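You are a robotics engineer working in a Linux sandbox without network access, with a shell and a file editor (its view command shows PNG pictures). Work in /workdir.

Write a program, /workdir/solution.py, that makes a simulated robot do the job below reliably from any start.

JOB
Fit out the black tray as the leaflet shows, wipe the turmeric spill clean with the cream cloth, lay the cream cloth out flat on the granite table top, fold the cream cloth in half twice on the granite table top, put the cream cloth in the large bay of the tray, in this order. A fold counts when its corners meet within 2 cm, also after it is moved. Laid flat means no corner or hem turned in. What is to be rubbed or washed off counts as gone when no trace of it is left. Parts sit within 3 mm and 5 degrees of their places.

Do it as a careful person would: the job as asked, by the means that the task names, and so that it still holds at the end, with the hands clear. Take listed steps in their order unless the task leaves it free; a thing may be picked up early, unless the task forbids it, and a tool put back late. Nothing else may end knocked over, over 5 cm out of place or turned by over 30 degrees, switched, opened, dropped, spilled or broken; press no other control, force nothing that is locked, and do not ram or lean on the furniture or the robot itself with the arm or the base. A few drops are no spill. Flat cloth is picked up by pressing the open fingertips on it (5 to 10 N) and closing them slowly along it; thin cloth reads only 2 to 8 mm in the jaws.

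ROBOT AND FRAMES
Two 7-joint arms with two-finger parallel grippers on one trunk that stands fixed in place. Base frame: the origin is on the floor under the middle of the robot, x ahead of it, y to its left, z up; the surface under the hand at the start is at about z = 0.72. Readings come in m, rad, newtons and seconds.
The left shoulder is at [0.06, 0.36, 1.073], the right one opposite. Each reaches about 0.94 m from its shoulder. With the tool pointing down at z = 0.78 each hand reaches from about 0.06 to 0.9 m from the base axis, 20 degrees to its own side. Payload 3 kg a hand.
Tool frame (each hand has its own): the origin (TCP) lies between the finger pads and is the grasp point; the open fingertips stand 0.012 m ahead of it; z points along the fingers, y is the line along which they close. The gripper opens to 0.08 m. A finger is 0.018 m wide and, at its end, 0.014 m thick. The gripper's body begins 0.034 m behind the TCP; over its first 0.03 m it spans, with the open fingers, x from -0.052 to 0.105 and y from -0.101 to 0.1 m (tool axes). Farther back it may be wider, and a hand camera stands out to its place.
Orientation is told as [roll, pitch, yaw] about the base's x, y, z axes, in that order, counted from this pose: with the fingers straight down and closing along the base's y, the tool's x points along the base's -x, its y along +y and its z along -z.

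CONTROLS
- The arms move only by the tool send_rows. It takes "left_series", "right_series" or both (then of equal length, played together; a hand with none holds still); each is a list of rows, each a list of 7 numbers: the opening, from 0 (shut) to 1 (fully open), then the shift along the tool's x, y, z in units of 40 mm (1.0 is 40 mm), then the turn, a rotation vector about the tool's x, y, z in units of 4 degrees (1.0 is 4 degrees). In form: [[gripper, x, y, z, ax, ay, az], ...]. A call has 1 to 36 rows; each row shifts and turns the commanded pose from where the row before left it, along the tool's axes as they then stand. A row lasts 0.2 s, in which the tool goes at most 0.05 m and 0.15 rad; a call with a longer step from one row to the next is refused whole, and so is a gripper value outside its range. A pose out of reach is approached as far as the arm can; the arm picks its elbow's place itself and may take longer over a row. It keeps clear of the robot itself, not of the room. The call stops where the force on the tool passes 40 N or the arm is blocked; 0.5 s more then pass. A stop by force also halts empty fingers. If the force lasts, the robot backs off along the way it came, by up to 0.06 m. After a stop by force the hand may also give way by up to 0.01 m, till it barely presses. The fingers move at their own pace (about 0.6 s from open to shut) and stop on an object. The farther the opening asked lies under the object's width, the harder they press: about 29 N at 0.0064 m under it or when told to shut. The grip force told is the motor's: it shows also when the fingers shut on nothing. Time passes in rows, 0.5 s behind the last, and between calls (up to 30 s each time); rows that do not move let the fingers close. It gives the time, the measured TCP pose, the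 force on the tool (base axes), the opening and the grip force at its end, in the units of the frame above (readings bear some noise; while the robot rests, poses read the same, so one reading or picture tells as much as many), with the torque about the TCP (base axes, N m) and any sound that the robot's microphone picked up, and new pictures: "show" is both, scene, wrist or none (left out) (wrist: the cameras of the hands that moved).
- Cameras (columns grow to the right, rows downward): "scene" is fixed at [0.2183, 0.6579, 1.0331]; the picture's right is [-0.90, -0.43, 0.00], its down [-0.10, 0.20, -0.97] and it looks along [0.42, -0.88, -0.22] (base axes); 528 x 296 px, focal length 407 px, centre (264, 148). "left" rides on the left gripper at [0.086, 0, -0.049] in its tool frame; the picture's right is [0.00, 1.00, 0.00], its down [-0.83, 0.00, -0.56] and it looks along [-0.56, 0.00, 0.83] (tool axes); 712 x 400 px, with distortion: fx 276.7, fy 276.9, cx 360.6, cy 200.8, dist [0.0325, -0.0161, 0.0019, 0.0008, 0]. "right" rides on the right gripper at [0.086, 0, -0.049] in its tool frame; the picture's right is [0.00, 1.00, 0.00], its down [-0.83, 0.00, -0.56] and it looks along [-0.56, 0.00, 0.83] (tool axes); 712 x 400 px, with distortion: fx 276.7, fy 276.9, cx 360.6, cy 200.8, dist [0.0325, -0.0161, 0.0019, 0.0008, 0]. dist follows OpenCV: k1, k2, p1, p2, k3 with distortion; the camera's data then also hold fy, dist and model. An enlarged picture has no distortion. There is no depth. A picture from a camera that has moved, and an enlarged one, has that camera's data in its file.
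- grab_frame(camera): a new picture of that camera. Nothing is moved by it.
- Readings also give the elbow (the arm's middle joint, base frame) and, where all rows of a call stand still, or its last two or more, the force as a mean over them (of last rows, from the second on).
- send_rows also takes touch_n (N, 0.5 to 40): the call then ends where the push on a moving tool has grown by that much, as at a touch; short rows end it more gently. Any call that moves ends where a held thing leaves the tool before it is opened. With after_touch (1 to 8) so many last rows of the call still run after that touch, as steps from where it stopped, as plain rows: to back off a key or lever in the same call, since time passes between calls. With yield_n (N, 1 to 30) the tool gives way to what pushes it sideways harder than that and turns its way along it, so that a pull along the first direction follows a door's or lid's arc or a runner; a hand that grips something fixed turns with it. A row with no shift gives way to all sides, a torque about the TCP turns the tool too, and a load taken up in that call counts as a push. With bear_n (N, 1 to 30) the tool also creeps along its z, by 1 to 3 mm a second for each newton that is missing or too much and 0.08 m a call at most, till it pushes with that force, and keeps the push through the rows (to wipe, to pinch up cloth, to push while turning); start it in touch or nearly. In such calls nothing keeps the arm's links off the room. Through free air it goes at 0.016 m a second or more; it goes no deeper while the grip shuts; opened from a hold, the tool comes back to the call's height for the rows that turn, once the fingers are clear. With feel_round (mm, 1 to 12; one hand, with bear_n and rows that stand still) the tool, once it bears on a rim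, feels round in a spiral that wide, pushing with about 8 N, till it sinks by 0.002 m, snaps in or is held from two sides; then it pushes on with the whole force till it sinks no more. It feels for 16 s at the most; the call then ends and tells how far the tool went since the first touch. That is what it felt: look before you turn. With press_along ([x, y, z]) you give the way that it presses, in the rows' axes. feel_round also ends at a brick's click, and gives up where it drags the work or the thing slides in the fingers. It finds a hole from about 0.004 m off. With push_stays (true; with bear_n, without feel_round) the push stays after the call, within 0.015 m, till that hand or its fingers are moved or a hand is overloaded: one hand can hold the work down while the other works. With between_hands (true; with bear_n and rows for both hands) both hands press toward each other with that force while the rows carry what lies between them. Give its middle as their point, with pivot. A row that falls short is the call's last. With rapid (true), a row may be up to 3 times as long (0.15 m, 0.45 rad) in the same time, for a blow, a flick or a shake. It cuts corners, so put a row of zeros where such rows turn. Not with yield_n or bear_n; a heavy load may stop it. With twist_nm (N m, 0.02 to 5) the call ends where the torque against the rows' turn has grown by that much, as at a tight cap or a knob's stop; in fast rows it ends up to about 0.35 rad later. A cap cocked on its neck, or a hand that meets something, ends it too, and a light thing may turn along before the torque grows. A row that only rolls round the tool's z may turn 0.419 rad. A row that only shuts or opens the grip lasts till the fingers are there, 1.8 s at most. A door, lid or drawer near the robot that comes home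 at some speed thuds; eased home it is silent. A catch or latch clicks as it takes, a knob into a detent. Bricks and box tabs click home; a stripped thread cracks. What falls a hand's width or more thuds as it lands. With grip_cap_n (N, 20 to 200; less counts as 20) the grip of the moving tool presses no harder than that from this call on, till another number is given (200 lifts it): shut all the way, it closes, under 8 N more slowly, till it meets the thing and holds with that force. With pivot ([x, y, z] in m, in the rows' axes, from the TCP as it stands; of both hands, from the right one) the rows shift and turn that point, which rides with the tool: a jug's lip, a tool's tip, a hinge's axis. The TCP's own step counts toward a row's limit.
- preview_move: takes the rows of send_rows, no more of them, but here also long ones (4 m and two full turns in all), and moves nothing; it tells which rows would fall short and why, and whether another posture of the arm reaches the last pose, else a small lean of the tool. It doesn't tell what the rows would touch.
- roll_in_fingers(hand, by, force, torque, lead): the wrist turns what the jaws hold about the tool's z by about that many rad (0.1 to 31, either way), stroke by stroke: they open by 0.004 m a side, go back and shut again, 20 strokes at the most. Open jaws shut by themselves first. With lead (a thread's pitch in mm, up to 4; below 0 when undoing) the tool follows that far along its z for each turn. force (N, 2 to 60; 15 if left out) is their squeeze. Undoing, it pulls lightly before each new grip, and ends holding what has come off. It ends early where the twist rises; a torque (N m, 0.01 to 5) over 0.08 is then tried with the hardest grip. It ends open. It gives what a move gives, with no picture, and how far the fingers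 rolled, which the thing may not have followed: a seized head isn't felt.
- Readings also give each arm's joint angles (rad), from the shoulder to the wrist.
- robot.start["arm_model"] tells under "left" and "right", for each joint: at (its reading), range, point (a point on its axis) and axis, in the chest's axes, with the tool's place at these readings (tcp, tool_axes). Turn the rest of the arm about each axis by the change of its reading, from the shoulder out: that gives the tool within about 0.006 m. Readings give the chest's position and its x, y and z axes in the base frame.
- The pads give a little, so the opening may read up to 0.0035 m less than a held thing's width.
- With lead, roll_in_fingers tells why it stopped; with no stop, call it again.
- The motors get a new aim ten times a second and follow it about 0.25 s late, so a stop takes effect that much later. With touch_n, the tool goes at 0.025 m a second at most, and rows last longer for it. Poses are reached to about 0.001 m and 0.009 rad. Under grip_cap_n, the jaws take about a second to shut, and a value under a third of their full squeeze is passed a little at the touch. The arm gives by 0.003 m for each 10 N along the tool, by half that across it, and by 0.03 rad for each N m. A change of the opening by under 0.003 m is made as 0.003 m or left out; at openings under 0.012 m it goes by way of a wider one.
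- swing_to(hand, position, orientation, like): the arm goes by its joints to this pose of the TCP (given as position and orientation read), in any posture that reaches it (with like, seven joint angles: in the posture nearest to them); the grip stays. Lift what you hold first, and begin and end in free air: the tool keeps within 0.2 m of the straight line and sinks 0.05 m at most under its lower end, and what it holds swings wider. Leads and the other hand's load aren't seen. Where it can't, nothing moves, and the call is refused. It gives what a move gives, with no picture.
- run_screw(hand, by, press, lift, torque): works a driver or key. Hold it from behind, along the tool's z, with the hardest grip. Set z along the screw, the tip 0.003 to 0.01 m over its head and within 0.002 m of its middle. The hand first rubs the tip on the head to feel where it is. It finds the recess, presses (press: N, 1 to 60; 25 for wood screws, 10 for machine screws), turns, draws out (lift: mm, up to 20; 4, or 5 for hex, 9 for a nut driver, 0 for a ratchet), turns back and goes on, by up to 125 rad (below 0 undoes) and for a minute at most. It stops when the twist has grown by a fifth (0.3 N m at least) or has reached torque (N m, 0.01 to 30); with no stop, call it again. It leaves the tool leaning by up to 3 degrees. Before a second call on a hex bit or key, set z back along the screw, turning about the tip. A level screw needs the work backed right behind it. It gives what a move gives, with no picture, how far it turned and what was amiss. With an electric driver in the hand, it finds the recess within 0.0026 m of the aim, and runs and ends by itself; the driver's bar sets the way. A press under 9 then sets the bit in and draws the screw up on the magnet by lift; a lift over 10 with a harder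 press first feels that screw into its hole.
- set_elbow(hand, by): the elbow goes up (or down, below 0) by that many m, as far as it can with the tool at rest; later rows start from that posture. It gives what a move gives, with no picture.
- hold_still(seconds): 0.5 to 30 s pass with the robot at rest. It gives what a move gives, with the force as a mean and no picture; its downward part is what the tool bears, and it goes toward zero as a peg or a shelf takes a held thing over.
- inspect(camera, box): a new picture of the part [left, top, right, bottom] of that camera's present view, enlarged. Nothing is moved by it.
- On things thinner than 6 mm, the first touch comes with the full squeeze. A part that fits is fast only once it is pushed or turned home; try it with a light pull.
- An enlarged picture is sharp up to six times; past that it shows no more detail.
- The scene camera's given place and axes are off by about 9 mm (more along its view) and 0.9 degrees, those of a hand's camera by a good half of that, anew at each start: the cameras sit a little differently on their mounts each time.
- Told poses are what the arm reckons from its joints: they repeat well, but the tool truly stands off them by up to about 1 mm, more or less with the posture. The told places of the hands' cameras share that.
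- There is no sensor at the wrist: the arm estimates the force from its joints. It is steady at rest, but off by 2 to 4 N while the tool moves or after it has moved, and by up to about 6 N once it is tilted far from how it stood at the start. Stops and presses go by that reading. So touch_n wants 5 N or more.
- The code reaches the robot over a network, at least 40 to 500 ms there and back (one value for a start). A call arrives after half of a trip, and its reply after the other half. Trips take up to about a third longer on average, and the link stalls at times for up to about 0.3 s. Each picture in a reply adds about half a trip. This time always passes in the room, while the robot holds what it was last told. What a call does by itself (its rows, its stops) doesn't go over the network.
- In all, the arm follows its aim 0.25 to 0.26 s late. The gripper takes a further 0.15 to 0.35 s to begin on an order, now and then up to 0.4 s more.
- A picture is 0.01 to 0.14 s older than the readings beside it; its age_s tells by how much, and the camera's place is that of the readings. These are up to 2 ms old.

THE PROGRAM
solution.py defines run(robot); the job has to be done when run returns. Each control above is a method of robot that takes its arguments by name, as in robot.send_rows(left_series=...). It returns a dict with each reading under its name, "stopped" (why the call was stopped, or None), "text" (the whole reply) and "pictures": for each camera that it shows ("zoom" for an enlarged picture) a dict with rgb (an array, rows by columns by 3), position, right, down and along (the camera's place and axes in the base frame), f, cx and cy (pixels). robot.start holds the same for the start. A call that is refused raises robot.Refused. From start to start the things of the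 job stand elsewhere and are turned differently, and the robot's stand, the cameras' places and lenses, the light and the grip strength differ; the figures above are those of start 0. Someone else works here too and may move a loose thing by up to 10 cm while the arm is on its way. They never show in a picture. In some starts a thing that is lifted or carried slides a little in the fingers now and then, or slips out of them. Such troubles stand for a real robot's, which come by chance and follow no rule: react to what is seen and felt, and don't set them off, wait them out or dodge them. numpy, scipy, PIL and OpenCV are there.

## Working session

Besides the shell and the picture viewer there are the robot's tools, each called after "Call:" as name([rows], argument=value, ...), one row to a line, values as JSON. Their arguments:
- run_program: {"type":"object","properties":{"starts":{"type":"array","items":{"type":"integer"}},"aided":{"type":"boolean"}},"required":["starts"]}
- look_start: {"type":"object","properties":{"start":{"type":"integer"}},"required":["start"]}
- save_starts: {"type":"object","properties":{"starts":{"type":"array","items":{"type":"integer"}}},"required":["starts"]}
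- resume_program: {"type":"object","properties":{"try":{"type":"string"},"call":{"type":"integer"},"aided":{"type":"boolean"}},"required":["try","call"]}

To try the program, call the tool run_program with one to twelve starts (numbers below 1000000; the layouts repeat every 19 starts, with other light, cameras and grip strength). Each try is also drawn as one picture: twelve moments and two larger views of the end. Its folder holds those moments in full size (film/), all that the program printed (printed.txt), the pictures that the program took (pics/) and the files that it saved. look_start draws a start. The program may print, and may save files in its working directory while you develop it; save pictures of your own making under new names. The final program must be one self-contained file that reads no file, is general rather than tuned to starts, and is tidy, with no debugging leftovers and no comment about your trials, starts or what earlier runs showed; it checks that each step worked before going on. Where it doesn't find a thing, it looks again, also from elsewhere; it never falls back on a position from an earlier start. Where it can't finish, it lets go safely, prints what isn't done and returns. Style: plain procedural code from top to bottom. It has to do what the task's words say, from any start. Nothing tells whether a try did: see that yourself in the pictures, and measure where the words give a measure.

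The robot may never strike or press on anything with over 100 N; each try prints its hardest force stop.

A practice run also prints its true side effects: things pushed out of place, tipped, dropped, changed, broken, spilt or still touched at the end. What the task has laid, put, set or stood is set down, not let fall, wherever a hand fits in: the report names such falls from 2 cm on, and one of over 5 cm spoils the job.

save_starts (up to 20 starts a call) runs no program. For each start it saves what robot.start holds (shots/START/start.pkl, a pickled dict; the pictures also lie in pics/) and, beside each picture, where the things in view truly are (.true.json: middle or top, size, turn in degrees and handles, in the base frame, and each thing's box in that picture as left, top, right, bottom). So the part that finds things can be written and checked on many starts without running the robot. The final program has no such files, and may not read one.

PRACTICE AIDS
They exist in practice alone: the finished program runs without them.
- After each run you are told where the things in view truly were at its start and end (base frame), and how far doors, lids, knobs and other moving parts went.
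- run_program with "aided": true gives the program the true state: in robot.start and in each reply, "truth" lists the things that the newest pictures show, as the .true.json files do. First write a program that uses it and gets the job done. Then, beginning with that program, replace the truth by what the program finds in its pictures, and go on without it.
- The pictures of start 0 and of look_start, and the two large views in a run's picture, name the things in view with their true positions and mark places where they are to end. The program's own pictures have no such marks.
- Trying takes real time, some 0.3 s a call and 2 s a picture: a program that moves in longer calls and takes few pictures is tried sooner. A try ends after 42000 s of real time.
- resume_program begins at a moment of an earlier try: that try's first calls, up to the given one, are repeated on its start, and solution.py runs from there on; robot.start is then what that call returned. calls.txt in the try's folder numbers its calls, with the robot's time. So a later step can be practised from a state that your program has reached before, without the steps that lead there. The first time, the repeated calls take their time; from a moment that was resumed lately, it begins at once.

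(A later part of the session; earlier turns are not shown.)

```bash
cd /workdir && cat src/60_fold.py src/90_run.py; cat dev/build.sh dev/wrap.py
```

```text
# ---------------------------------------------------------------- folding

OUTWARD = np.array([0.0, 1.0])          # over the table's left edge, the only one with room
CLAMP_ROLL = 1.1
STRIP = np.array([0.138, 0.36])         # the cloth folded once, across and along the red band
STACK = np.array([0.141, 0.18])         # and folded twice
STACK_HOLD = -0.022                     # it is held this far from its middle, toward its corners


def has_size(cloth, size, slack):
    """Whether a folded cloth's sides are as long as they are when its corners meet."""
    corners = corners_of(cloth, folded_yaw(cloth))
    sides = np.linalg.norm(corners - np.roll(corners, -1, axis=0), axis=1)
    log("size", np.round(1000 * (sides - np.tile(size, 2))))
    return (abs(sides - np.tile(size, 2)) < np.tile(slack, 2)).all()


def fold_once(cloth):
    """Carry the far corners over onto the near ones and stroke them down."""
    far_left, left, right, far_right = corners_of(cloth, 0)
    if not pinch_corners(cloth, far_left, far_right, 0.02, -0.017, 0.04):
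        return False
    span = SHEET[0] - 0.044
    rising = ((0.1, 0.053, 0), (0.3, 0.09, -0.05), (0.62, 0.097, -0.12))
    falling = ((0.52, 0.071, -0.24), (1, 0.032, -0.3))
    for arc in (rising, falling):
        if arc is falling:
            left, right = spot_corner("left", left, (-1, 1)), spot_corner("right", right, (-1, -1))
            log("near", left, right)
        start, start_way, _ = bar_now()
        hem, way = (left + right) / 2, heading(left - right) - np.pi / 2
        end = hem + spin(way)[:2, :2] @ (0.036, -0.002)
        if not bar([(start + share * (end - start), TABLE + height,
                     start_way + share * (way - start_way), span, lean)
                    for share, height, lean in arc], speed=0.12, settle=1):
            lay_down()
            return False
    set_jaws(HANDS, JAW, rows=1)
    bar([(end - 0.01 * direction(way), HOVER, way, span, -0.15)], speed=0.1)
    peek("rel1")
    state["grip"].update(left=0.0, right=0.0)
    stroke = ([(0.08, HOVER)] + [(0.08, STROKE)] * 3
              + [(-0.012, STROKE), (-0.02, STROKE + 0.01), (-0.02, HOVER)])
    bar([(hem + inside * direction(way), z, way, SHEET[0] - 0.03, 0) for inside, z in stroke], speed=0.08)
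    state["cloth"] = hem + STRIP[0] / 2 * direction(way)
    peek("s"); dump_state("fold1")
    return True


def edge_pose(xy, height, roll):
    """The left hand with its fingertips over a point and its wrist tipped to the left."""
    return tips_at(at(xy, TABLE + height), tipped(tool(), OUTWARD, roll))


def clamp_pose(spot, width):
    """The left hand at the table's edge; as its jaws shut, the lower finger rises beside the edge."""
    position, axes = edge_pose(spot, 0.003, CLAMP_ROLL)
    sunk = np.sin(CLAMP_ROLL) - 0.34
    return position - width * (axes[:, 1] / 2 + sunk * UP), axes, width


def clamp_spot():
    """Where along the table's edge the left hand can come in from outside."""
    y = find_table_edge() + 0.005
    for x in np.arange(0.52, 0.39, -0.01):
        if reachable("left", *clamp_pose((x, y + 0.075), JAW)[:2]):
            break
    return np.array([x, y])


def reach_edge(cloth, spot, width, **other_hand):
    """Bring the open jaws round the cloth where it sticks out over the table's edge."""
    position, axes, state["grip"]["left"] = clamp_pose(spot, width)
    outside = position + at(0.055 * OUTWARD, 0)
    return (travel({"left": (at(outside, TABLE + 0.1), axes), **other_hand})
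            and cloth_in_place(cloth, "left") and move("left", outside, axes)
            and move("left", position, axes, speed=0.08, settle=1))


def clamp(spot, width):
    """Shut the jaws flat on all layers of the cloth."""
    play({"left": [clamp_pose(spot, width * max(0, 1 - row / 7)) for row in range(1, 11)]})
    log("WIDTH", opening("left"))
    return holds_cloth("left")


def leave_edge(spot, width):
    """Take the empty hand back out from under the cloth and up."""
    if pose("left")[0][2] < HOVER:
        position, axes, state["grip"]["left"] = clamp_pose(spot + 0.055 * OUTWARD, width)
        follow({"left": [(position, axes), (at(position, TABLE + 0.1), axes)]}, speed=0.08)


def withdraw(width):
    """Open the jaws a little and draw them off the cloth backward."""
    set_jaws(["left"], width, rows=2)
    position, axes = pose("left")
    move("left", position - 0.04 * axes[:, 2], speed=0.08)


def fold_again():
    """Slide one end of the strip over the table's edge, take it there and lay it on the other."""
    spot, inset, length = state["spot"], 0.063, None
    for _ in range(8):
        cloth = scan_cloth()
        if length is None and not has_size(cloth, STRIP, (0.012, 0.017)):
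            return False
        _, outer, inner, _ = corners_of(cloth, folded_yaw(cloth))
        length = length or np.linalg.norm(outer - inner)
        goal = spot + (-inset, 0.017 - length)
        turn = wrap(np.pi / 2 - heading(outer - inner))
        log("strip", inner - goal, turn, length)
        if np.abs(inner - goal).max() > 0.005 or abs(turn) > 0.035:
            shift_cloth(cloth, inner, goal, turn)
            continue
        start = np.array([outer[0] + inset, spot[1]])
        lookout = at(inner + (0.02, -0.15), TABLE + 0.2), tool(0, 0.4)
        if reach_edge(cloth, start, 0.06, right=lookout):
            # The right camera watches how far the closing jaws draw the strip in.
            drawn = -spot_hem("right", inner)
            if clamp(start, 0.06):
                drawn += spot_hem("right", inner)
                break
        leave_edge(start, 0.06)
    else:
        return False
    log("drawn", drawn)
    park("right")
    end = inner + (inset - 0.004, 0.023 + 2 * drawn)
    arc = [edge_pose(start + share * (end - start), height, roll)
           for share, height, roll in ((0.01, 0.022, 0.9), (0.06, 0.045, 0.5), (0.16, 0.062, 0),
                                       (0.32, 0.07, -0.45), (0.55, 0.07, -0.7), (0.85, 0.055, -0.7),
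                                       (1, 0.031, -0.6))]
    follow({"left": arc}, speed=0.1)
    peek("arc")
    withdraw(0.025)
    state["cloth"] = inner + STACK / 2
    return has_size(scan_cloth(), STACK, (0.02, 0.02))


def fold_cloth():
    """Lay the cloth out flat and fold it twice; a fold that went askew is shaken out again."""
    if "spot" not in state:
        state["spot"] = clamp_spot()
    dump_state("edge")
    for _ in range(4):
        cloth = lay_flat()
        dump_state("flat")
        if fold_once(cloth) and fold_again():
            return
    raise RuntimeError("the corners of the folded cloth would not meet")


# ---------------------------------------------------------------- stowing

def slide_tray(goal):
    """Take the tray by its left rim and slide it past the leaflet to a frame; gives a view of it."""
    handle, corners = np.array([0.0, 0.103, 0.024]), standing_box(TRAY_SIZE)
    for _ in range(4):
        tray = state["tray"]
        lane = min(tray[0][0], goal[0][0])
        frames = [tray, *[(at((lane, end[0][1]), TABLE), end[1]) for end in (tray, goal)], goal]
        route = [(placed(frame, handle), frame[1] @ tool()) for frame in frames]
        view = look_from("right", placed(tray, (-0.07, 0.07, 0.11)), tray[1] @ tool(0, 0.4))
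        if tray_in_place(view):
            state["grip"]["right"] = 0.02
            move("right", route[0][0] + 0.025 * UP, route[0][1], speed=0.12, settle=1)
            if move("right", route[0][0], speed=0.03, touch_n=10):
                set_jaws(["right"], 0.0, rows=2, grip_cap_n=25)
            log("WIDTH", opening("right"))
            if 0.001 < opening("right") < 0.008:
                follow({"right": route[1:]}, speed=0.09, settle=1)
                position, yaw = pose("right")[0], tool_yaw(pose("right")[1])
                state["tray"] = frame_on_table(position - spin(yaw) @ handle, yaw)
            let_go("right", 0.02)
        state["grip"]["right"] = JAW
        view = locate_tray(close=False)
        log("tray off", placed(state["tray"], PINS[0]) - placed(goal, PINS[0]))
        if abs(placed(state["tray"], corners) - placed(goal, corners)).max() < 0.02:
            return view
    raise RuntimeError("the tray could not be slid to its place")


def take_stack():
    """Slide the folded cloth till its open side sticks out over the table's edge; take it there."""
    spot, width = state["spot"], None
    for _ in range(10):
        cloth = scan_cloth()
        centre, turn = cloth["centre"], wrap(-np.pi / 2 - folded_yaw(cloth))
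        x, y = ((cloth["outline"] - centre) @ spin(-turn)[:2, :2]).T
        sides = y[abs(x - STACK_HOLD) < 0.012]
        width = width or np.ptp(sides)
        goal = spot + (-STACK_HOLD, 0.024 - width - sides.min())
        log("stack", centre - goal, turn, width)
        if abs(turn) > 0.3:
            clear = np.minimum(centre, spot - (0, 0.15))
            slide_cloth(cloth, [(centre, 0), (clear, turn / 2), (spot - (0, 0.13), turn)])
        elif np.abs((centre - goal) * (0.3, 1)).max() > 0.004 or abs(turn) > 0.08:
            slide_cloth(cloth, [(centre, 0), (goal, turn)])
        else:
            start = np.array([centre[0] + STACK_HOLD, spot[1]])
            dump_state("overhang")
            if reach_edge(cloth, start, JAW) and clamp(start, JAW):
                return start
            leave_edge(start, JAW)
    raise RuntimeError("the folded cloth could not be taken up")


def lay_in_bay(start):
    """Turn the held cloth over toward the tray, draw it in over the rim and set it down."""
    tray, lane = state["tray"], LARGE_BAY[0] + STACK_HOLD + 0.006
    rising = ((0.003, 0.025, 0.9), (0.017, 0.05, 0.5), (0.045, 0.075, 0), (0.09, 0.1, -0.3))
    falling = ((0.17, 0.1, -0.5), (0.09, 0.085, -0.7), (0.01, 0.058, -0.7), (-0.031, 0.035, -0.6))
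    path = ([edge_pose(start - (0, y), height, roll) for y, height, roll in rising]
            + [edge_pose(placed(tray, (lane, y, 0)), height, roll) for y, height, roll in falling])
    peek("held")
    follow({"left": path}, speed=0.1)
    log("WIDTH", opening("left")); peek("in")
    state["cloth"] = pose("left")[0][:2] + 0.04 * OUTWARD
    withdraw(0.028)


def bay_gap(points):
    """How far points on the table lie outside the large bay."""
    points = within(state["tray"], np.insert(points, 2, TABLE, axis=1)) - LARGE_BAY
    return (abs(points[:, :2]) - BAY_SIZE / 2).max(1)


def is_stowed(cloth):
    log("bay", bay_gap(cloth["outline"]).max())
    return bay_gap(cloth["outline"]).max() < 0.008 and has_size(cloth, STACK, (0.024, 0.026))


def draw_off_tray():
    """Pinch up a cloth that came to lie badly, and draw it to the left till it is off the tray."""
    for _ in range(5):
        cloth = scan_cloth()
        if bay_gap(cloth["outline"]).min() > 0.04:
            return
        points = to_world(MAP, np.argwhere(cloth["depth"] > 0.4 * cloth["depth"].max()))
        spot = points[np.argmax(20 * np.minimum(abs(bay_gap(points)), 0.042) - points[:, 1])]
        if pinch_up(cloth, {"left": (spot, tool(), 0.04)}, TABLE + TIP + 0.016):
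            end = np.array([0.52, min(spot[1] + 0.42, state["spot"][1] - 0.12)])
            way = [at(spot, TABLE + 0.13), at(end - (0, 0.1), TABLE + 0.13), at(end, STROKE + 0.01)]
            follow({"left": [(position, tool()) for position in way]}, speed=0.12)
            state["cloth"] = pose("left")[0][:2] - 0.06 * OUTWARD
            set_jaws(["left"], 0.05, rows=1)


def stow():
    """Only the left hand can take the folded cloth, and it does not reach the tray: so the tray
    is drawn near for that and then put back."""
    for last in (False, False, True):
        state["grip"]["right"] = JAW
        locate_tray(close=False)
        home = state["tray"]
        near = min(0.6, room()[0] - 0.19), min(0.0, state["cloth"][1] - 0.27)
        slide_tray(frame_on_table(near, 0.0))
        try:
            lay_in_bay(take_stack())
            stays = last or is_stowed(scan_cloth())
            if not stays:
                draw_off_tray()
        finally:
            locate_tray(close=False)
            view = slide_tray(home)
        if stays:
            break
        fold_cloth()
    state["parts"] = {name: seat_of(name) for name in PARTS}
    for name in ("tub", "scourer"):
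        if not part_is_seated(name, view, 0.006):
            state["seated"].remove(name)
            fit_part(name)
    state["cloth"] = placed(state["tray"], LARGE_BAY)[:2]
    if not is_stowed(scan_cloth()):
        raise RuntimeError("the cloth did not come to lie folded in the bay")


# ---------------------------------------------------------------- the job

def let_go_safely():
    """Lower whatever a hand still holds till it touches, and release it."""
    for hand in HANDS:
        if state["grip"][hand] == 0 and opening(hand) > 0.001:
            position, axes = pose(hand)
            move(hand, at(position, STROKE + 0.005), tool(tool_yaw(axes)), speed=0.025, touch_n=7)
            let_go(hand, opening(hand) + 0.02)


def run(robot):
    state.clear()
    state.update(robot=robot, reading=robot.start, grip={hand: JAW for hand in HANDS},
                 mount={}, grey={}, tray=None, parts={}, seated=set())
    to_do = {"look round": calibrate, "fit out the tray": fit_out_tray, "wipe the spill": wipe_spill,
             "lay out and fold the cloth": fold_cloth, "put the cloth in the bay": stow}
    try:
        for name, step in list(to_do.items()):
            step()
            del to_do[name]
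            dump_state(dict(fit_out_tray="fitted", wipe_spill="wiped", fold_cloth="fold2", stow="stowed").get(step.__name__, "begun"))
        print("The job is done.")
    except (RuntimeError, ValueError, robot.Refused) as trouble:
        log(_tb.format_exc())
        print(f"Stopped, because {trouble}. Not done: {'; '.join(to_do)}.")
        let_go_safely()
    park(*HANDS)
#!/bin/bash
# build.sh [extra files]: development build
cd /workdir; cat src/*.py "$@" dev/wrap.py > solution.py; python3 -m py_compile solution.py; date


# ---- development wrapper ----
import pickle as _pk, time as _tm, traceback as _tb
_LOGF=[]; CAP=1300
def log(*a):
    if not _LOGF: _LOGF.append(open('log.txt','w'))
    with np.printoptions(precision=4,suppress=True,linewidth=200):
        print(*a,file=_LOGF[0],flush=True)
class _Spy:
    def __init__(s,robot):
        s._r=robot; s.start=robot.start; s.Refused=robot.Refused; s._f=open('calls.pkl','wb'); s.n=0; s.T={}; s.t0=_tm.time()
        s._keep('start',{},robot.start)
    def _keep(s,name,kw,r):
        d={k:v for k,v in r.items() if k!='pictures'}
        d['pictures']={c:{k:v for k,v in p.items() if k!='rgb'} for c,p in (r.get('pictures') or {}).items()}
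        _pk.dump((name,kw,d),s._f); s._f.flush()
        for x in r.get('truth') or []: s.T[x['name']]=x
        if 'time' in r and name!='start':
            hs=[h for h in ('left','right') if h+'_series' in kw or kw.get('hand')==h]
            log('  #%d'%s.n,r['time'],name[:5],{k:v for k,v in kw.items() if 'series' not in k and k not in('position','orientation','like')} or '',*['%s %s %s F%s w%s'%(h[0].upper(),r[h+'_position'],r[h+'_orientation'],r[h+'_contact_force'],r[h+'_grip_width']) for h in hs],r['stopped'] or '',*[l for l in r['text'].split('\n') if not l.startswith(('time','left_','right_','chest','stopped')) and 'joints allow' not in l])
        elif name!='start': log('  #%d'%s.n,name,kw.get('camera',''),*[(x['own_corners'],x['lies_open']) for x in r.get('truth') or [] if 'cloth' in x['name']],*['SPILL' for x in r.get('truth') or [] if 'spill' in x['name']])
    def __getattr__(s,name):
        f=getattr(s._r,name)
        def g(**kw):
            if state['reading'].get('time',0)-s.start.get('time',0)>CAP: raise SystemError('time cap')
            r=f(**kw); s.n+=1; s._keep(name,kw,r); return r
        return g
_run=run
def run(robot):
    spy=_Spy(robot)
    try: _run(spy)
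    except Exception:
        log(_tb.format_exc()); print('EXC',_tb.format_exc().split('\n')[-2])
    finally: log('wall',_tm.time()-spy.t0)

def dump_state(tag=''):
    t=state['robot'].T.get('cream cloth')
    log('STAGE',tag,state['robot'].n,state['reading'].get('time'))
    if t: log('TRUTH',tag,t['own_corners'],t['lies_open'],t['top_z'])
    _pk.dump({k:v for k,v in state.items() if k not in ('robot','reading')},open('state_%s.pkl'%tag,'wb'))
def peek(tag):
    if state['robot'].T:
        state['robot'].grab_frame(camera='left'); t=state['robot'].T['cream cloth']; log('TRUTH',tag,t['own_corners'],t['lies_open'],t['top_z'])
def begin(robot):
    state.clear()
    state.update(robot=robot, reading=robot.start, grip={hand: JAW for hand in HANDS}, mount={}, grey={}, tray=None, parts={}, seated=set())
```

Call:
run_program(starts=[430,431,432,433,434,435,436,443,445,447,437,438], aided=true)

```text
start 430: the program ran to its end; ended at 566 s after 264 calls; force stops 0; side effects: none; picture: runs/083_start430/film.png
truly, at the start (base frame, m): yellow rack middle [0.523, 0.012, 0.734], turned 83.0 degrees; white soap tub middle [0.745, 0.041, 0.742], turned -77.0 degrees; green scourer middle [0.618, -0.127, 0.73], turned 161.0 degrees; cream cloth middle [0.638, 0.311, 0.725], its own corners [[0.637, 0.345, 0.725], [0.47, 0.191, 0.724], [0.562, 0.322, 0.722], [0.81, 0.428, 0.721]], 57% lying open; turmeric spill middle [0.59, -0.05, 0.72], turned -90.0 degrees; granite table top top [0.65, -0.05, 0.72], turned -90.0 degrees; large bay of the tray top [0.602, -0.385, 0.724], turned -90.0 degrees; black tray middle [0.645, -0.385, 0.733], turned -90.0 degrees; leaflet middle [0.892, -0.001, 0.853], turned -91.0 degrees
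truly, at the end (base frame, m): yellow rack middle [0.761, -0.351, 0.738], turned 90.0 degrees; white soap tub middle [0.762, -0.451, 0.746], turned -48.0 degrees; green scourer middle [0.762, -0.35, 0.762], turned -90.0 degrees; cream cloth middle [0.601, -0.405, 0.731], its own corners [[0.523, -0.474, 0.726], [0.533, -0.486, 0.726], [0.524, -0.476, 0.73], [0.529, -0.468, 0.728]], 26% lying open; granite table top top [0.65, -0.05, 0.72], turned -90.0 degrees; large bay of the tray top [0.604, -0.387, 0.724], turned -90.0 degrees; black tray middle [0.646, -0.387, 0.733], turned -90.0 degrees
The job is done.

start 431: the program ran to its end; ended at 545 s after 256 calls; force stops 0; side effects: none; picture: runs/083_start431/film.png
truly, at the start (base frame, m): yellow rack middle [0.587, 0.029, 0.734], turned -69.0 degrees; white soap tub middle [0.837, 0.151, 0.742], turned -99.0 degrees; green scourer middle [0.741, -0.135, 0.73], turned -85.0 degrees; cream cloth middle [0.656, 0.339, 0.725], its own corners [[0.664, 0.372, 0.725], [0.464, 0.264, 0.724], [0.585, 0.369, 0.722], [0.852, 0.411, 0.721]], 57% lying open; turmeric spill middle [0.64, 0.0, 0.72], turned -90.0 degrees; granite table top top [0.7, 0.0, 0.72], turned -90.0 degrees; large bay of the tray top [0.652, -0.335, 0.724], turned -90.0 degrees; black tray middle [0.695, -0.335, 0.733], turned -90.0 degrees
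truly, at the end (base frame, m): yellow rack middle [0.813, -0.298, 0.738], turned -91.0 degrees; white soap tub middle [0.812, -0.399, 0.746], turned -40.0 degrees; green scourer middle [0.813, -0.297, 0.762], turned -90.0 degrees; cream cloth middle [0.652, -0.357, 0.73], its own corners [[0.577, -0.434, 0.738], [0.586, -0.434, 0.732], [0.583, -0.424, 0.737], [0.582, -0.426, 0.734]], 26% lying open; granite table top top [0.7, 0.0, 0.72], turned -90.0 degrees; large bay of the tray top [0.655, -0.334, 0.724], turned -91.0 degrees; black tray middle [0.697, -0.334, 0.733], turned -91.0 degrees
The job is done.

start 432: the program ran to its end; ended at 121 s after 71 calls; force stops 0; side effects: none; picture: runs/083_start432/film.png
truly, at the start (base frame, m): yellow rack middle [0.742, -0.099, 0.734], turned -135.0 degrees; white soap tub middle [0.631, 0.007, 0.742], turned 142.0 degrees; green scourer middle [0.697, 0.139, 0.73], turned 46.0 degrees; cream cloth middle [0.621, 0.365, 0.725], its own corners [[0.616, 0.398, 0.725], [0.469, 0.225, 0.724], [0.544, 0.367, 0.722], [0.777, 0.502, 0.721]], 56% lying open; turmeric spill middle [0.59, 0.05, 0.72], turned -90.0 degrees; granite table top top [0.65, 0.05, 0.72], turned -90.0 degrees; large bay of the tray top [0.602, -0.285, 0.724], turned -90.0 degrees; black tray middle [0.645, -0.285, 0.733], turned -90.0 degrees
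truly, at the end (base frame, m): yellow rack middle [0.706, -0.219, 0.752], turned -97.0 degrees; white soap tub middle [0.631, 0.007, 0.742], turned 142.0 degrees; green scourer middle [0.697, 0.139, 0.73], turned 46.0 degrees; cream cloth middle [0.621, 0.365, 0.725], its own corners [[0.616, 0.398, 0.725], [0.469, 0.225, 0.724], [0.544, 0.367, 0.722], [0.777, 0.502, 0.721]], 56% lying open; turmeric spill middle [0.59, 0.05, 0.72], turned -90.0 degrees; granite table top top [0.65, 0.05, 0.72], turned -90.0 degrees; large bay of the tray top [0.602, -0.285, 0.724], turned -90.0 degrees; black tray middle [0.645, -0.285, 0.733], turned -90.0 degrees
Stopped, because the rack would not sit in its place. Not done: fit out the tray; wipe the spill; lay out and fold the cloth; put the cloth in the bay.

start 433: the program ran to its end; ended at 597 s after 294 calls; force stops 0; side effects: none; picture: runs/083_start433/film.png
truly, at the start (base frame, m): yellow rack middle [0.791, -0.035, 0.734], turned 85.0 degrees; white soap tub middle [0.738, 0.125, 0.742], turned -113.0 degrees; green scourer middle [0.633, -0.111, 0.73], turned 153.0 degrees; cream cloth middle [0.634, 0.313, 0.725], its own corners [[0.633, 0.348, 0.725], [0.47, 0.189, 0.724], [0.558, 0.323, 0.722], [0.803, 0.436, 0.721]], 57% lying open; turmeric spill middle [0.59, -0.05, 0.72], turned -90.0 degrees; granite table top top [0.65, -0.05, 0.72], turned -90.0 degrees; large bay of the tray top [0.603, -0.385, 0.724], turned -90.0 degrees; black tray middle [0.645, -0.385, 0.733], turned -90.0 degrees; leaflet middle [0.949, 0.029, 0.853], turned -87.0 degrees
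truly, at the end (base frame, m): yellow rack middle [0.761, -0.35, 0.738], turned 90.0 degrees; white soap tub middle [0.761, -0.45, 0.746], turned -53.0 degrees; green scourer middle [0.763, -0.35, 0.762], turned 90.0 degrees; cream cloth middle [0.605, -0.384, 0.732], its own corners [[0.531, -0.466, 0.73], [0.537, -0.468, 0.725], [0.53, -0.457, 0.735], [0.543, -0.456, 0.731]], 26% lying open; granite table top top [0.65, -0.05, 0.72], turned -90.0 degrees; large bay of the tray top [0.603, -0.386, 0.724], turned -90.0 degrees; black tray middle [0.646, -0.386, 0.733], turned -90.0 degrees
The job is done.

start 434: the program ran to its end; ended at 486 s after 256 calls; force stops 0; side effects: none; picture: runs/083_start434/film.png
truly, at the start (base frame, m): yellow rack middle [0.681, -0.094, 0.734], turned -116.0 degrees; white soap tub middle [0.694, 0.186, 0.742], turned -79.0 degrees; green scourer middle [0.617, 0.11, 0.73], turned 97.0 degrees; cream cloth middle [0.634, 0.366, 0.725], its own corners [[0.636, 0.4, 0.725], [0.462, 0.253, 0.724], [0.559, 0.381, 0.722], [0.812, 0.475, 0.721]], 56% lying open; turmeric spill middle [0.59, 0.05, 0.72], turned -90.0 degrees; granite table top top [0.65, 0.05, 0.72], turned -90.0 degrees; large bay of the tray top [0.602, -0.285, 0.724], turned -90.0 degrees; black tray middle [0.645, -0.285, 0.733], turned -90.0 degrees; leaflet middle [0.94, 0.049, 0.853], turned -90.0 degrees
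truly, at the end (base frame, m): yellow rack middle [0.764, -0.247, 0.738], turned -90.0 degrees; white soap tub middle [0.765, -0.347, 0.746], turned -20.0 degrees; green scourer middle [0.764, -0.246, 0.762], turned 90.0 degrees; cream cloth middle [0.608, -0.285, 0.729], its own corners [[0.525, -0.358, 0.726], [0.532, -0.358, 0.725], [0.53, -0.354, 0.73], [0.53, -0.355, 0.728]], 27% lying open; granite table top top [0.65, 0.05, 0.72], turned -90.0 degrees; large bay of the tray top [0.606, -0.285, 0.724], turned -90.0 degrees; black tray middle [0.648, -0.284, 0.733], turned -90.0 degrees
The job is done.

start 435: the program ran to its end; ended at 450 s after 237 calls; force stops 0; side effects: none; picture: runs/083_start435/film.png
truly, at the start (base frame, m): yellow rack middle [0.64, -0.149, 0.734], turned -113.0 degrees; white soap tub middle [0.628, 0.026, 0.742], turned -90.0 degrees; green scourer middle [0.712, 0.002, 0.73], turned 104.0 degrees; cream cloth middle [0.606, 0.27, 0.725], its own corners [[0.609, 0.304, 0.725], [0.431, 0.162, 0.724], [0.531, 0.287, 0.722], [0.786, 0.376, 0.721]], 56% lying open; turmeric spill middle [0.59, -0.05, 0.72], turned -90.0 degrees; granite table top top [0.65, -0.05, 0.72], turned -90.0 degrees; large bay of the tray top [0.603, -0.385, 0.724], turned -90.0 degrees; black tray middle [0.645, -0.385, 0.733], turned -90.0 degrees; leaflet middle [0.895, -0.011, 0.853], turned -90.0 degrees
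truly, at the end (base frame, m): yellow rack middle [0.76, -0.35, 0.738], turned -90.0 degrees; white soap tub middle [0.76, -0.451, 0.746], turned -75.0 degrees; green scourer middle [0.762, -0.35, 0.762], turned 90.0 degrees; cream cloth middle [0.602, -0.389, 0.729], its own corners [[0.518, -0.461, 0.726], [0.525, -0.458, 0.725], [0.523, -0.459, 0.73], [0.519, -0.459, 0.728]], 27% lying open; granite table top top [0.65, -0.05, 0.72], turned -90.0 degrees; large bay of the tray top [0.602, -0.386, 0.724], turned -90.0 degrees; black tray middle [0.645, -0.387, 0.733], turned -90.0 degrees
The job is done.

start 436: the program ran to its end; ended at 530 s after 280 calls; force stops 0; side effects: none; picture: runs/083_start436/film.png
truly, at the start (base frame, m): yellow rack middle [0.69, -0.14, 0.734], turned -123.0 degrees; white soap tub middle [0.747, 0.043, 0.742], turned -96.0 degrees; green scourer middle [0.813, -0.139, 0.73], turned -1.0 degrees; cream cloth middle [0.659, 0.281, 0.725], its own corners [[0.667, 0.314, 0.725], [0.468, 0.203, 0.724], [0.588, 0.31, 0.722], [0.854, 0.356, 0.721]], 57% lying open; turmeric spill middle [0.64, -0.05, 0.72], turned -90.0 degrees; granite table top top [0.7, -0.05, 0.72], turned -90.0 degrees; large bay of the tray top [0.652, -0.385, 0.724], turned -90.0 degrees; black tray middle [0.695, -0.385, 0.733], turned -90.0 degrees
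truly, at the end (base frame, m): yellow rack middle [0.81, -0.35, 0.738], turned -90.0 degrees; white soap tub middle [0.809, -0.45, 0.746], turned -22.0 degrees; green scourer middle [0.81, -0.349, 0.762], turned 90.0 degrees; cream cloth middle [0.653, -0.386, 0.729], its own corners [[0.571, -0.456, 0.727], [0.575, -0.454, 0.725], [0.575, -0.453, 0.732], [0.572, -0.455, 0.728]], 27% lying open; granite table top top [0.7, -0.05, 0.72], turned -90.0 degrees; large bay of the tray top [0.652, -0.385, 0.724], turned -90.0 degrees; black tray middle [0.694, -0.386, 0.733], turned -90.0 degrees
The job is done.

start 443: the program ran to its end; ended at 517 s after 259 calls; force stops 0; side effects: none; picture: runs/083_start443/film.png
truly, at the start (base frame, m): yellow rack middle [0.657, -0.221, 0.734], turned 53.0 degrees; white soap tub middle [0.827, -0.237, 0.742], turned -45.0 degrees; green scourer middle [0.822, -0.022, 0.73], turned 19.0 degrees; cream cloth middle [0.68, 0.24, 0.725], its own corners [[0.683, 0.274, 0.725], [0.503, 0.134, 0.724], [0.606, 0.258, 0.722], [0.862, 0.343, 0.721]], 57% lying open; turmeric spill middle [0.64, -0.1, 0.72], turned -90.0 degrees; granite table top top [0.7, -0.1, 0.72], turned -90.0 degrees; large bay of the tray top [0.652, -0.435, 0.724], turned -90.0 degrees; black tray middle [0.695, -0.435, 0.733], turned -90.0 degrees
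truly, at the end (base frame, m): yellow rack middle [0.81, -0.403, 0.738], turned 90.0 degrees; white soap tub middle [0.81, -0.503, 0.746], turned -13.0 degrees; green scourer middle [0.811, -0.403, 0.762], turned 90.0 degrees; cream cloth middle [0.653, -0.444, 0.729], its own corners [[0.568, -0.516, 0.727], [0.577, -0.518, 0.725], [0.571, -0.51, 0.735], [0.576, -0.51, 0.733]], 27% lying open; granite table top top [0.7, -0.1, 0.72], turned -90.0 degrees; large bay of the tray top [0.651, -0.439, 0.724], turned -90.0 degrees; black tray middle [0.694, -0.439, 0.733], turned -90.0 degrees
The job is done.

start 445: the program ran to its end; ended at 487 s after 257 calls; force stops 0; side effects: none; picture: runs/083_start445/film.png
truly, at the start (base frame, m): yellow rack middle [0.683, -0.105, 0.734], turned -8.0 degrees; white soap tub middle [0.539, -0.117, 0.742], turned -111.0 degrees; green scourer middle [0.669, 0.026, 0.73], turned -128.0 degrees; cream cloth middle [0.624, 0.265, 0.725], its own corners [[0.62, 0.299, 0.725], [0.47, 0.128, 0.724], [0.548, 0.269, 0.722], [0.784, 0.399, 0.721]], 57% lying open; turmeric spill middle [0.59, -0.05, 0.72], turned -90.0 degrees; granite table top top [0.65, -0.05, 0.72], turned -90.0 degrees; large bay of the tray top [0.603, -0.385, 0.724], turned -90.0 degrees; black tray middle [0.645, -0.385, 0.733], turned -90.0 degrees
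truly, at the end (base frame, m): yellow rack middle [0.76, -0.349, 0.738], turned 90.0 degrees; white soap tub middle [0.76, -0.449, 0.746], turned -86.0 degrees; green scourer middle [0.761, -0.349, 0.762], turned -90.0 degrees; cream cloth middle [0.601, -0.38, 0.731], its own corners [[0.521, -0.443, 0.736], [0.518, -0.439, 0.727], [0.525, -0.459, 0.73], [0.529, -0.456, 0.726]], 27% lying open; granite table top top [0.65, -0.05, 0.72], turned -90.0 degrees; large bay of the tray top [0.602, -0.385, 0.724], turned -90.0 degrees; black tray middle [0.644, -0.385, 0.733], turned -90.0 degrees
The job is done.

start 447: the program ran to its end; ended at 523 s after 264 calls; force stops 0; side effects: none; picture: runs/083_start447/film.png
truly, at the start (base frame, m): yellow rack middle [0.644, -0.092, 0.734], turned 133.0 degrees; white soap tub middle [0.616, 0.062, 0.742], turned -44.0 degrees; green scourer middle [0.769, 0.146, 0.73], turned 97.0 degrees; cream cloth middle [0.653, 0.419, 0.725], its own corners [[0.667, 0.45, 0.725], [0.451, 0.378, 0.724], [0.588, 0.46, 0.722], [0.858, 0.458, 0.721]], 57% lying open; turmeric spill middle [0.64, 0.05, 0.72], turned -90.0 degrees; granite table top top [0.7, 0.05, 0.72], turned -90.0 degrees; large bay of the tray top [0.652, -0.285, 0.724], turned -90.0 degrees; black tray middle [0.695, -0.285, 0.733], turned -90.0 degrees
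truly, at the end (base frame, m): yellow rack middle [0.812, -0.248, 0.738], turned 90.0 degrees; white soap tub middle [0.812, -0.348, 0.746], turned -37.0 degrees; green scourer middle [0.813, -0.247, 0.762], turned 90.0 degrees; cream cloth middle [0.655, -0.286, 0.73], its own corners [[0.573, -0.355, 0.727], [0.578, -0.354, 0.725], [0.572, -0.353, 0.729], [0.57, -0.351, 0.727]], 27% lying open; granite table top top [0.7, 0.05, 0.72], turned -90.0 degrees; large bay of the tray top [0.654, -0.284, 0.724], turned -90.0 degrees; black tray middle [0.697, -0.284, 0.733], turned -90.0 degrees
The job is done.

start 437: the program ran to its end; ended at 532 s after 238 calls; force stops 0; side effects: none; picture: runs/083_start437/film.png
truly, at the start (base frame, m): yellow rack middle [0.742, -0.272, 0.734], turned -100.0 degrees; white soap tub middle [0.706, -0.069, 0.742], turned -57.0 degrees; green scourer middle [0.601, -0.287, 0.73], turned 88.0 degrees; cream cloth middle [0.582, 0.195, 0.725], its own corners [[0.594, 0.227, 0.725], [0.382, 0.143, 0.724], [0.515, 0.233, 0.722], [0.785, 0.244, 0.721]], 57% lying open; turmeric spill middle [0.59, -0.15, 0.72], turned -90.0 degrees; granite table top top [0.65, -0.15, 0.72], turned -90.0 degrees; large bay of the tray top [0.602, -0.485, 0.724], turned -90.0 degrees; black tray middle [0.645, -0.485, 0.733], turned -90.0 degrees
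truly, at the end (base frame, m): yellow rack middle [0.763, -0.45, 0.738], turned -92.0 degrees; white soap tub middle [0.761, -0.55, 0.746], turned -42.0 degrees; green scourer middle [0.765, -0.45, 0.762], turned 89.0 degrees; cream cloth middle [0.605, -0.484, 0.728], its own corners [[0.517, -0.553, 0.727], [0.523, -0.551, 0.725], [0.523, -0.548, 0.73], [0.522, -0.547, 0.728]], 26% lying open; granite table top top [0.65, -0.15, 0.72], turned -90.0 degrees; large bay of the tray top [0.604, -0.482, 0.724], turned -92.0 degrees; black tray middle [0.647, -0.483, 0.733], turned -92.0 degrees
The job is done.

start 438: the program ran to its end; ended at 453 s after 243 calls; force stops 0; side effects: none; picture: runs/083_start438/film.png
truly, at the start (base frame, m): yellow rack middle [0.654, -0.241, 0.734], turned 118.0 degrees; white soap tub middle [0.707, 0.032, 0.742], turned -92.0 degrees; green scourer middle [0.743, -0.107, 0.73], turned -44.0 degrees; cream cloth middle [0.601, 0.231, 0.725], its own corners [[0.607, 0.264, 0.725], [0.416, 0.141, 0.724], [0.528, 0.255, 0.722], [0.79, 0.32, 0.721]], 57% lying open; turmeric spill middle [0.59, -0.1, 0.72], turned -90.0 degrees; granite table top top [0.65, -0.1, 0.72], turned -90.0 degrees; large bay of the tray top [0.603, -0.435, 0.724], turned -90.0 degrees; black tray middle [0.645, -0.435, 0.733], turned -90.0 degrees
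truly, at the end (base frame, m): yellow rack middle [0.765, -0.4, 0.738], turned 91.0 degrees; white soap tub middle [0.767, -0.5, 0.746], turned -77.0 degrees; green scourer middle [0.766, -0.4, 0.762], turned -88.0 degrees; cream cloth middle [0.609, -0.442, 0.729], its own corners [[0.528, -0.519, 0.726], [0.537, -0.52, 0.725], [0.529, -0.511, 0.73], [0.529, -0.513, 0.728]], 27% lying open; granite table top top [0.65, -0.1, 0.72], turned -90.0 degrees; large bay of the tray top [0.607, -0.439, 0.724], turned -89.0 degrees; black tray middle [0.65, -0.439, 0.733], turned -89.0 degrees
The job is done.
```

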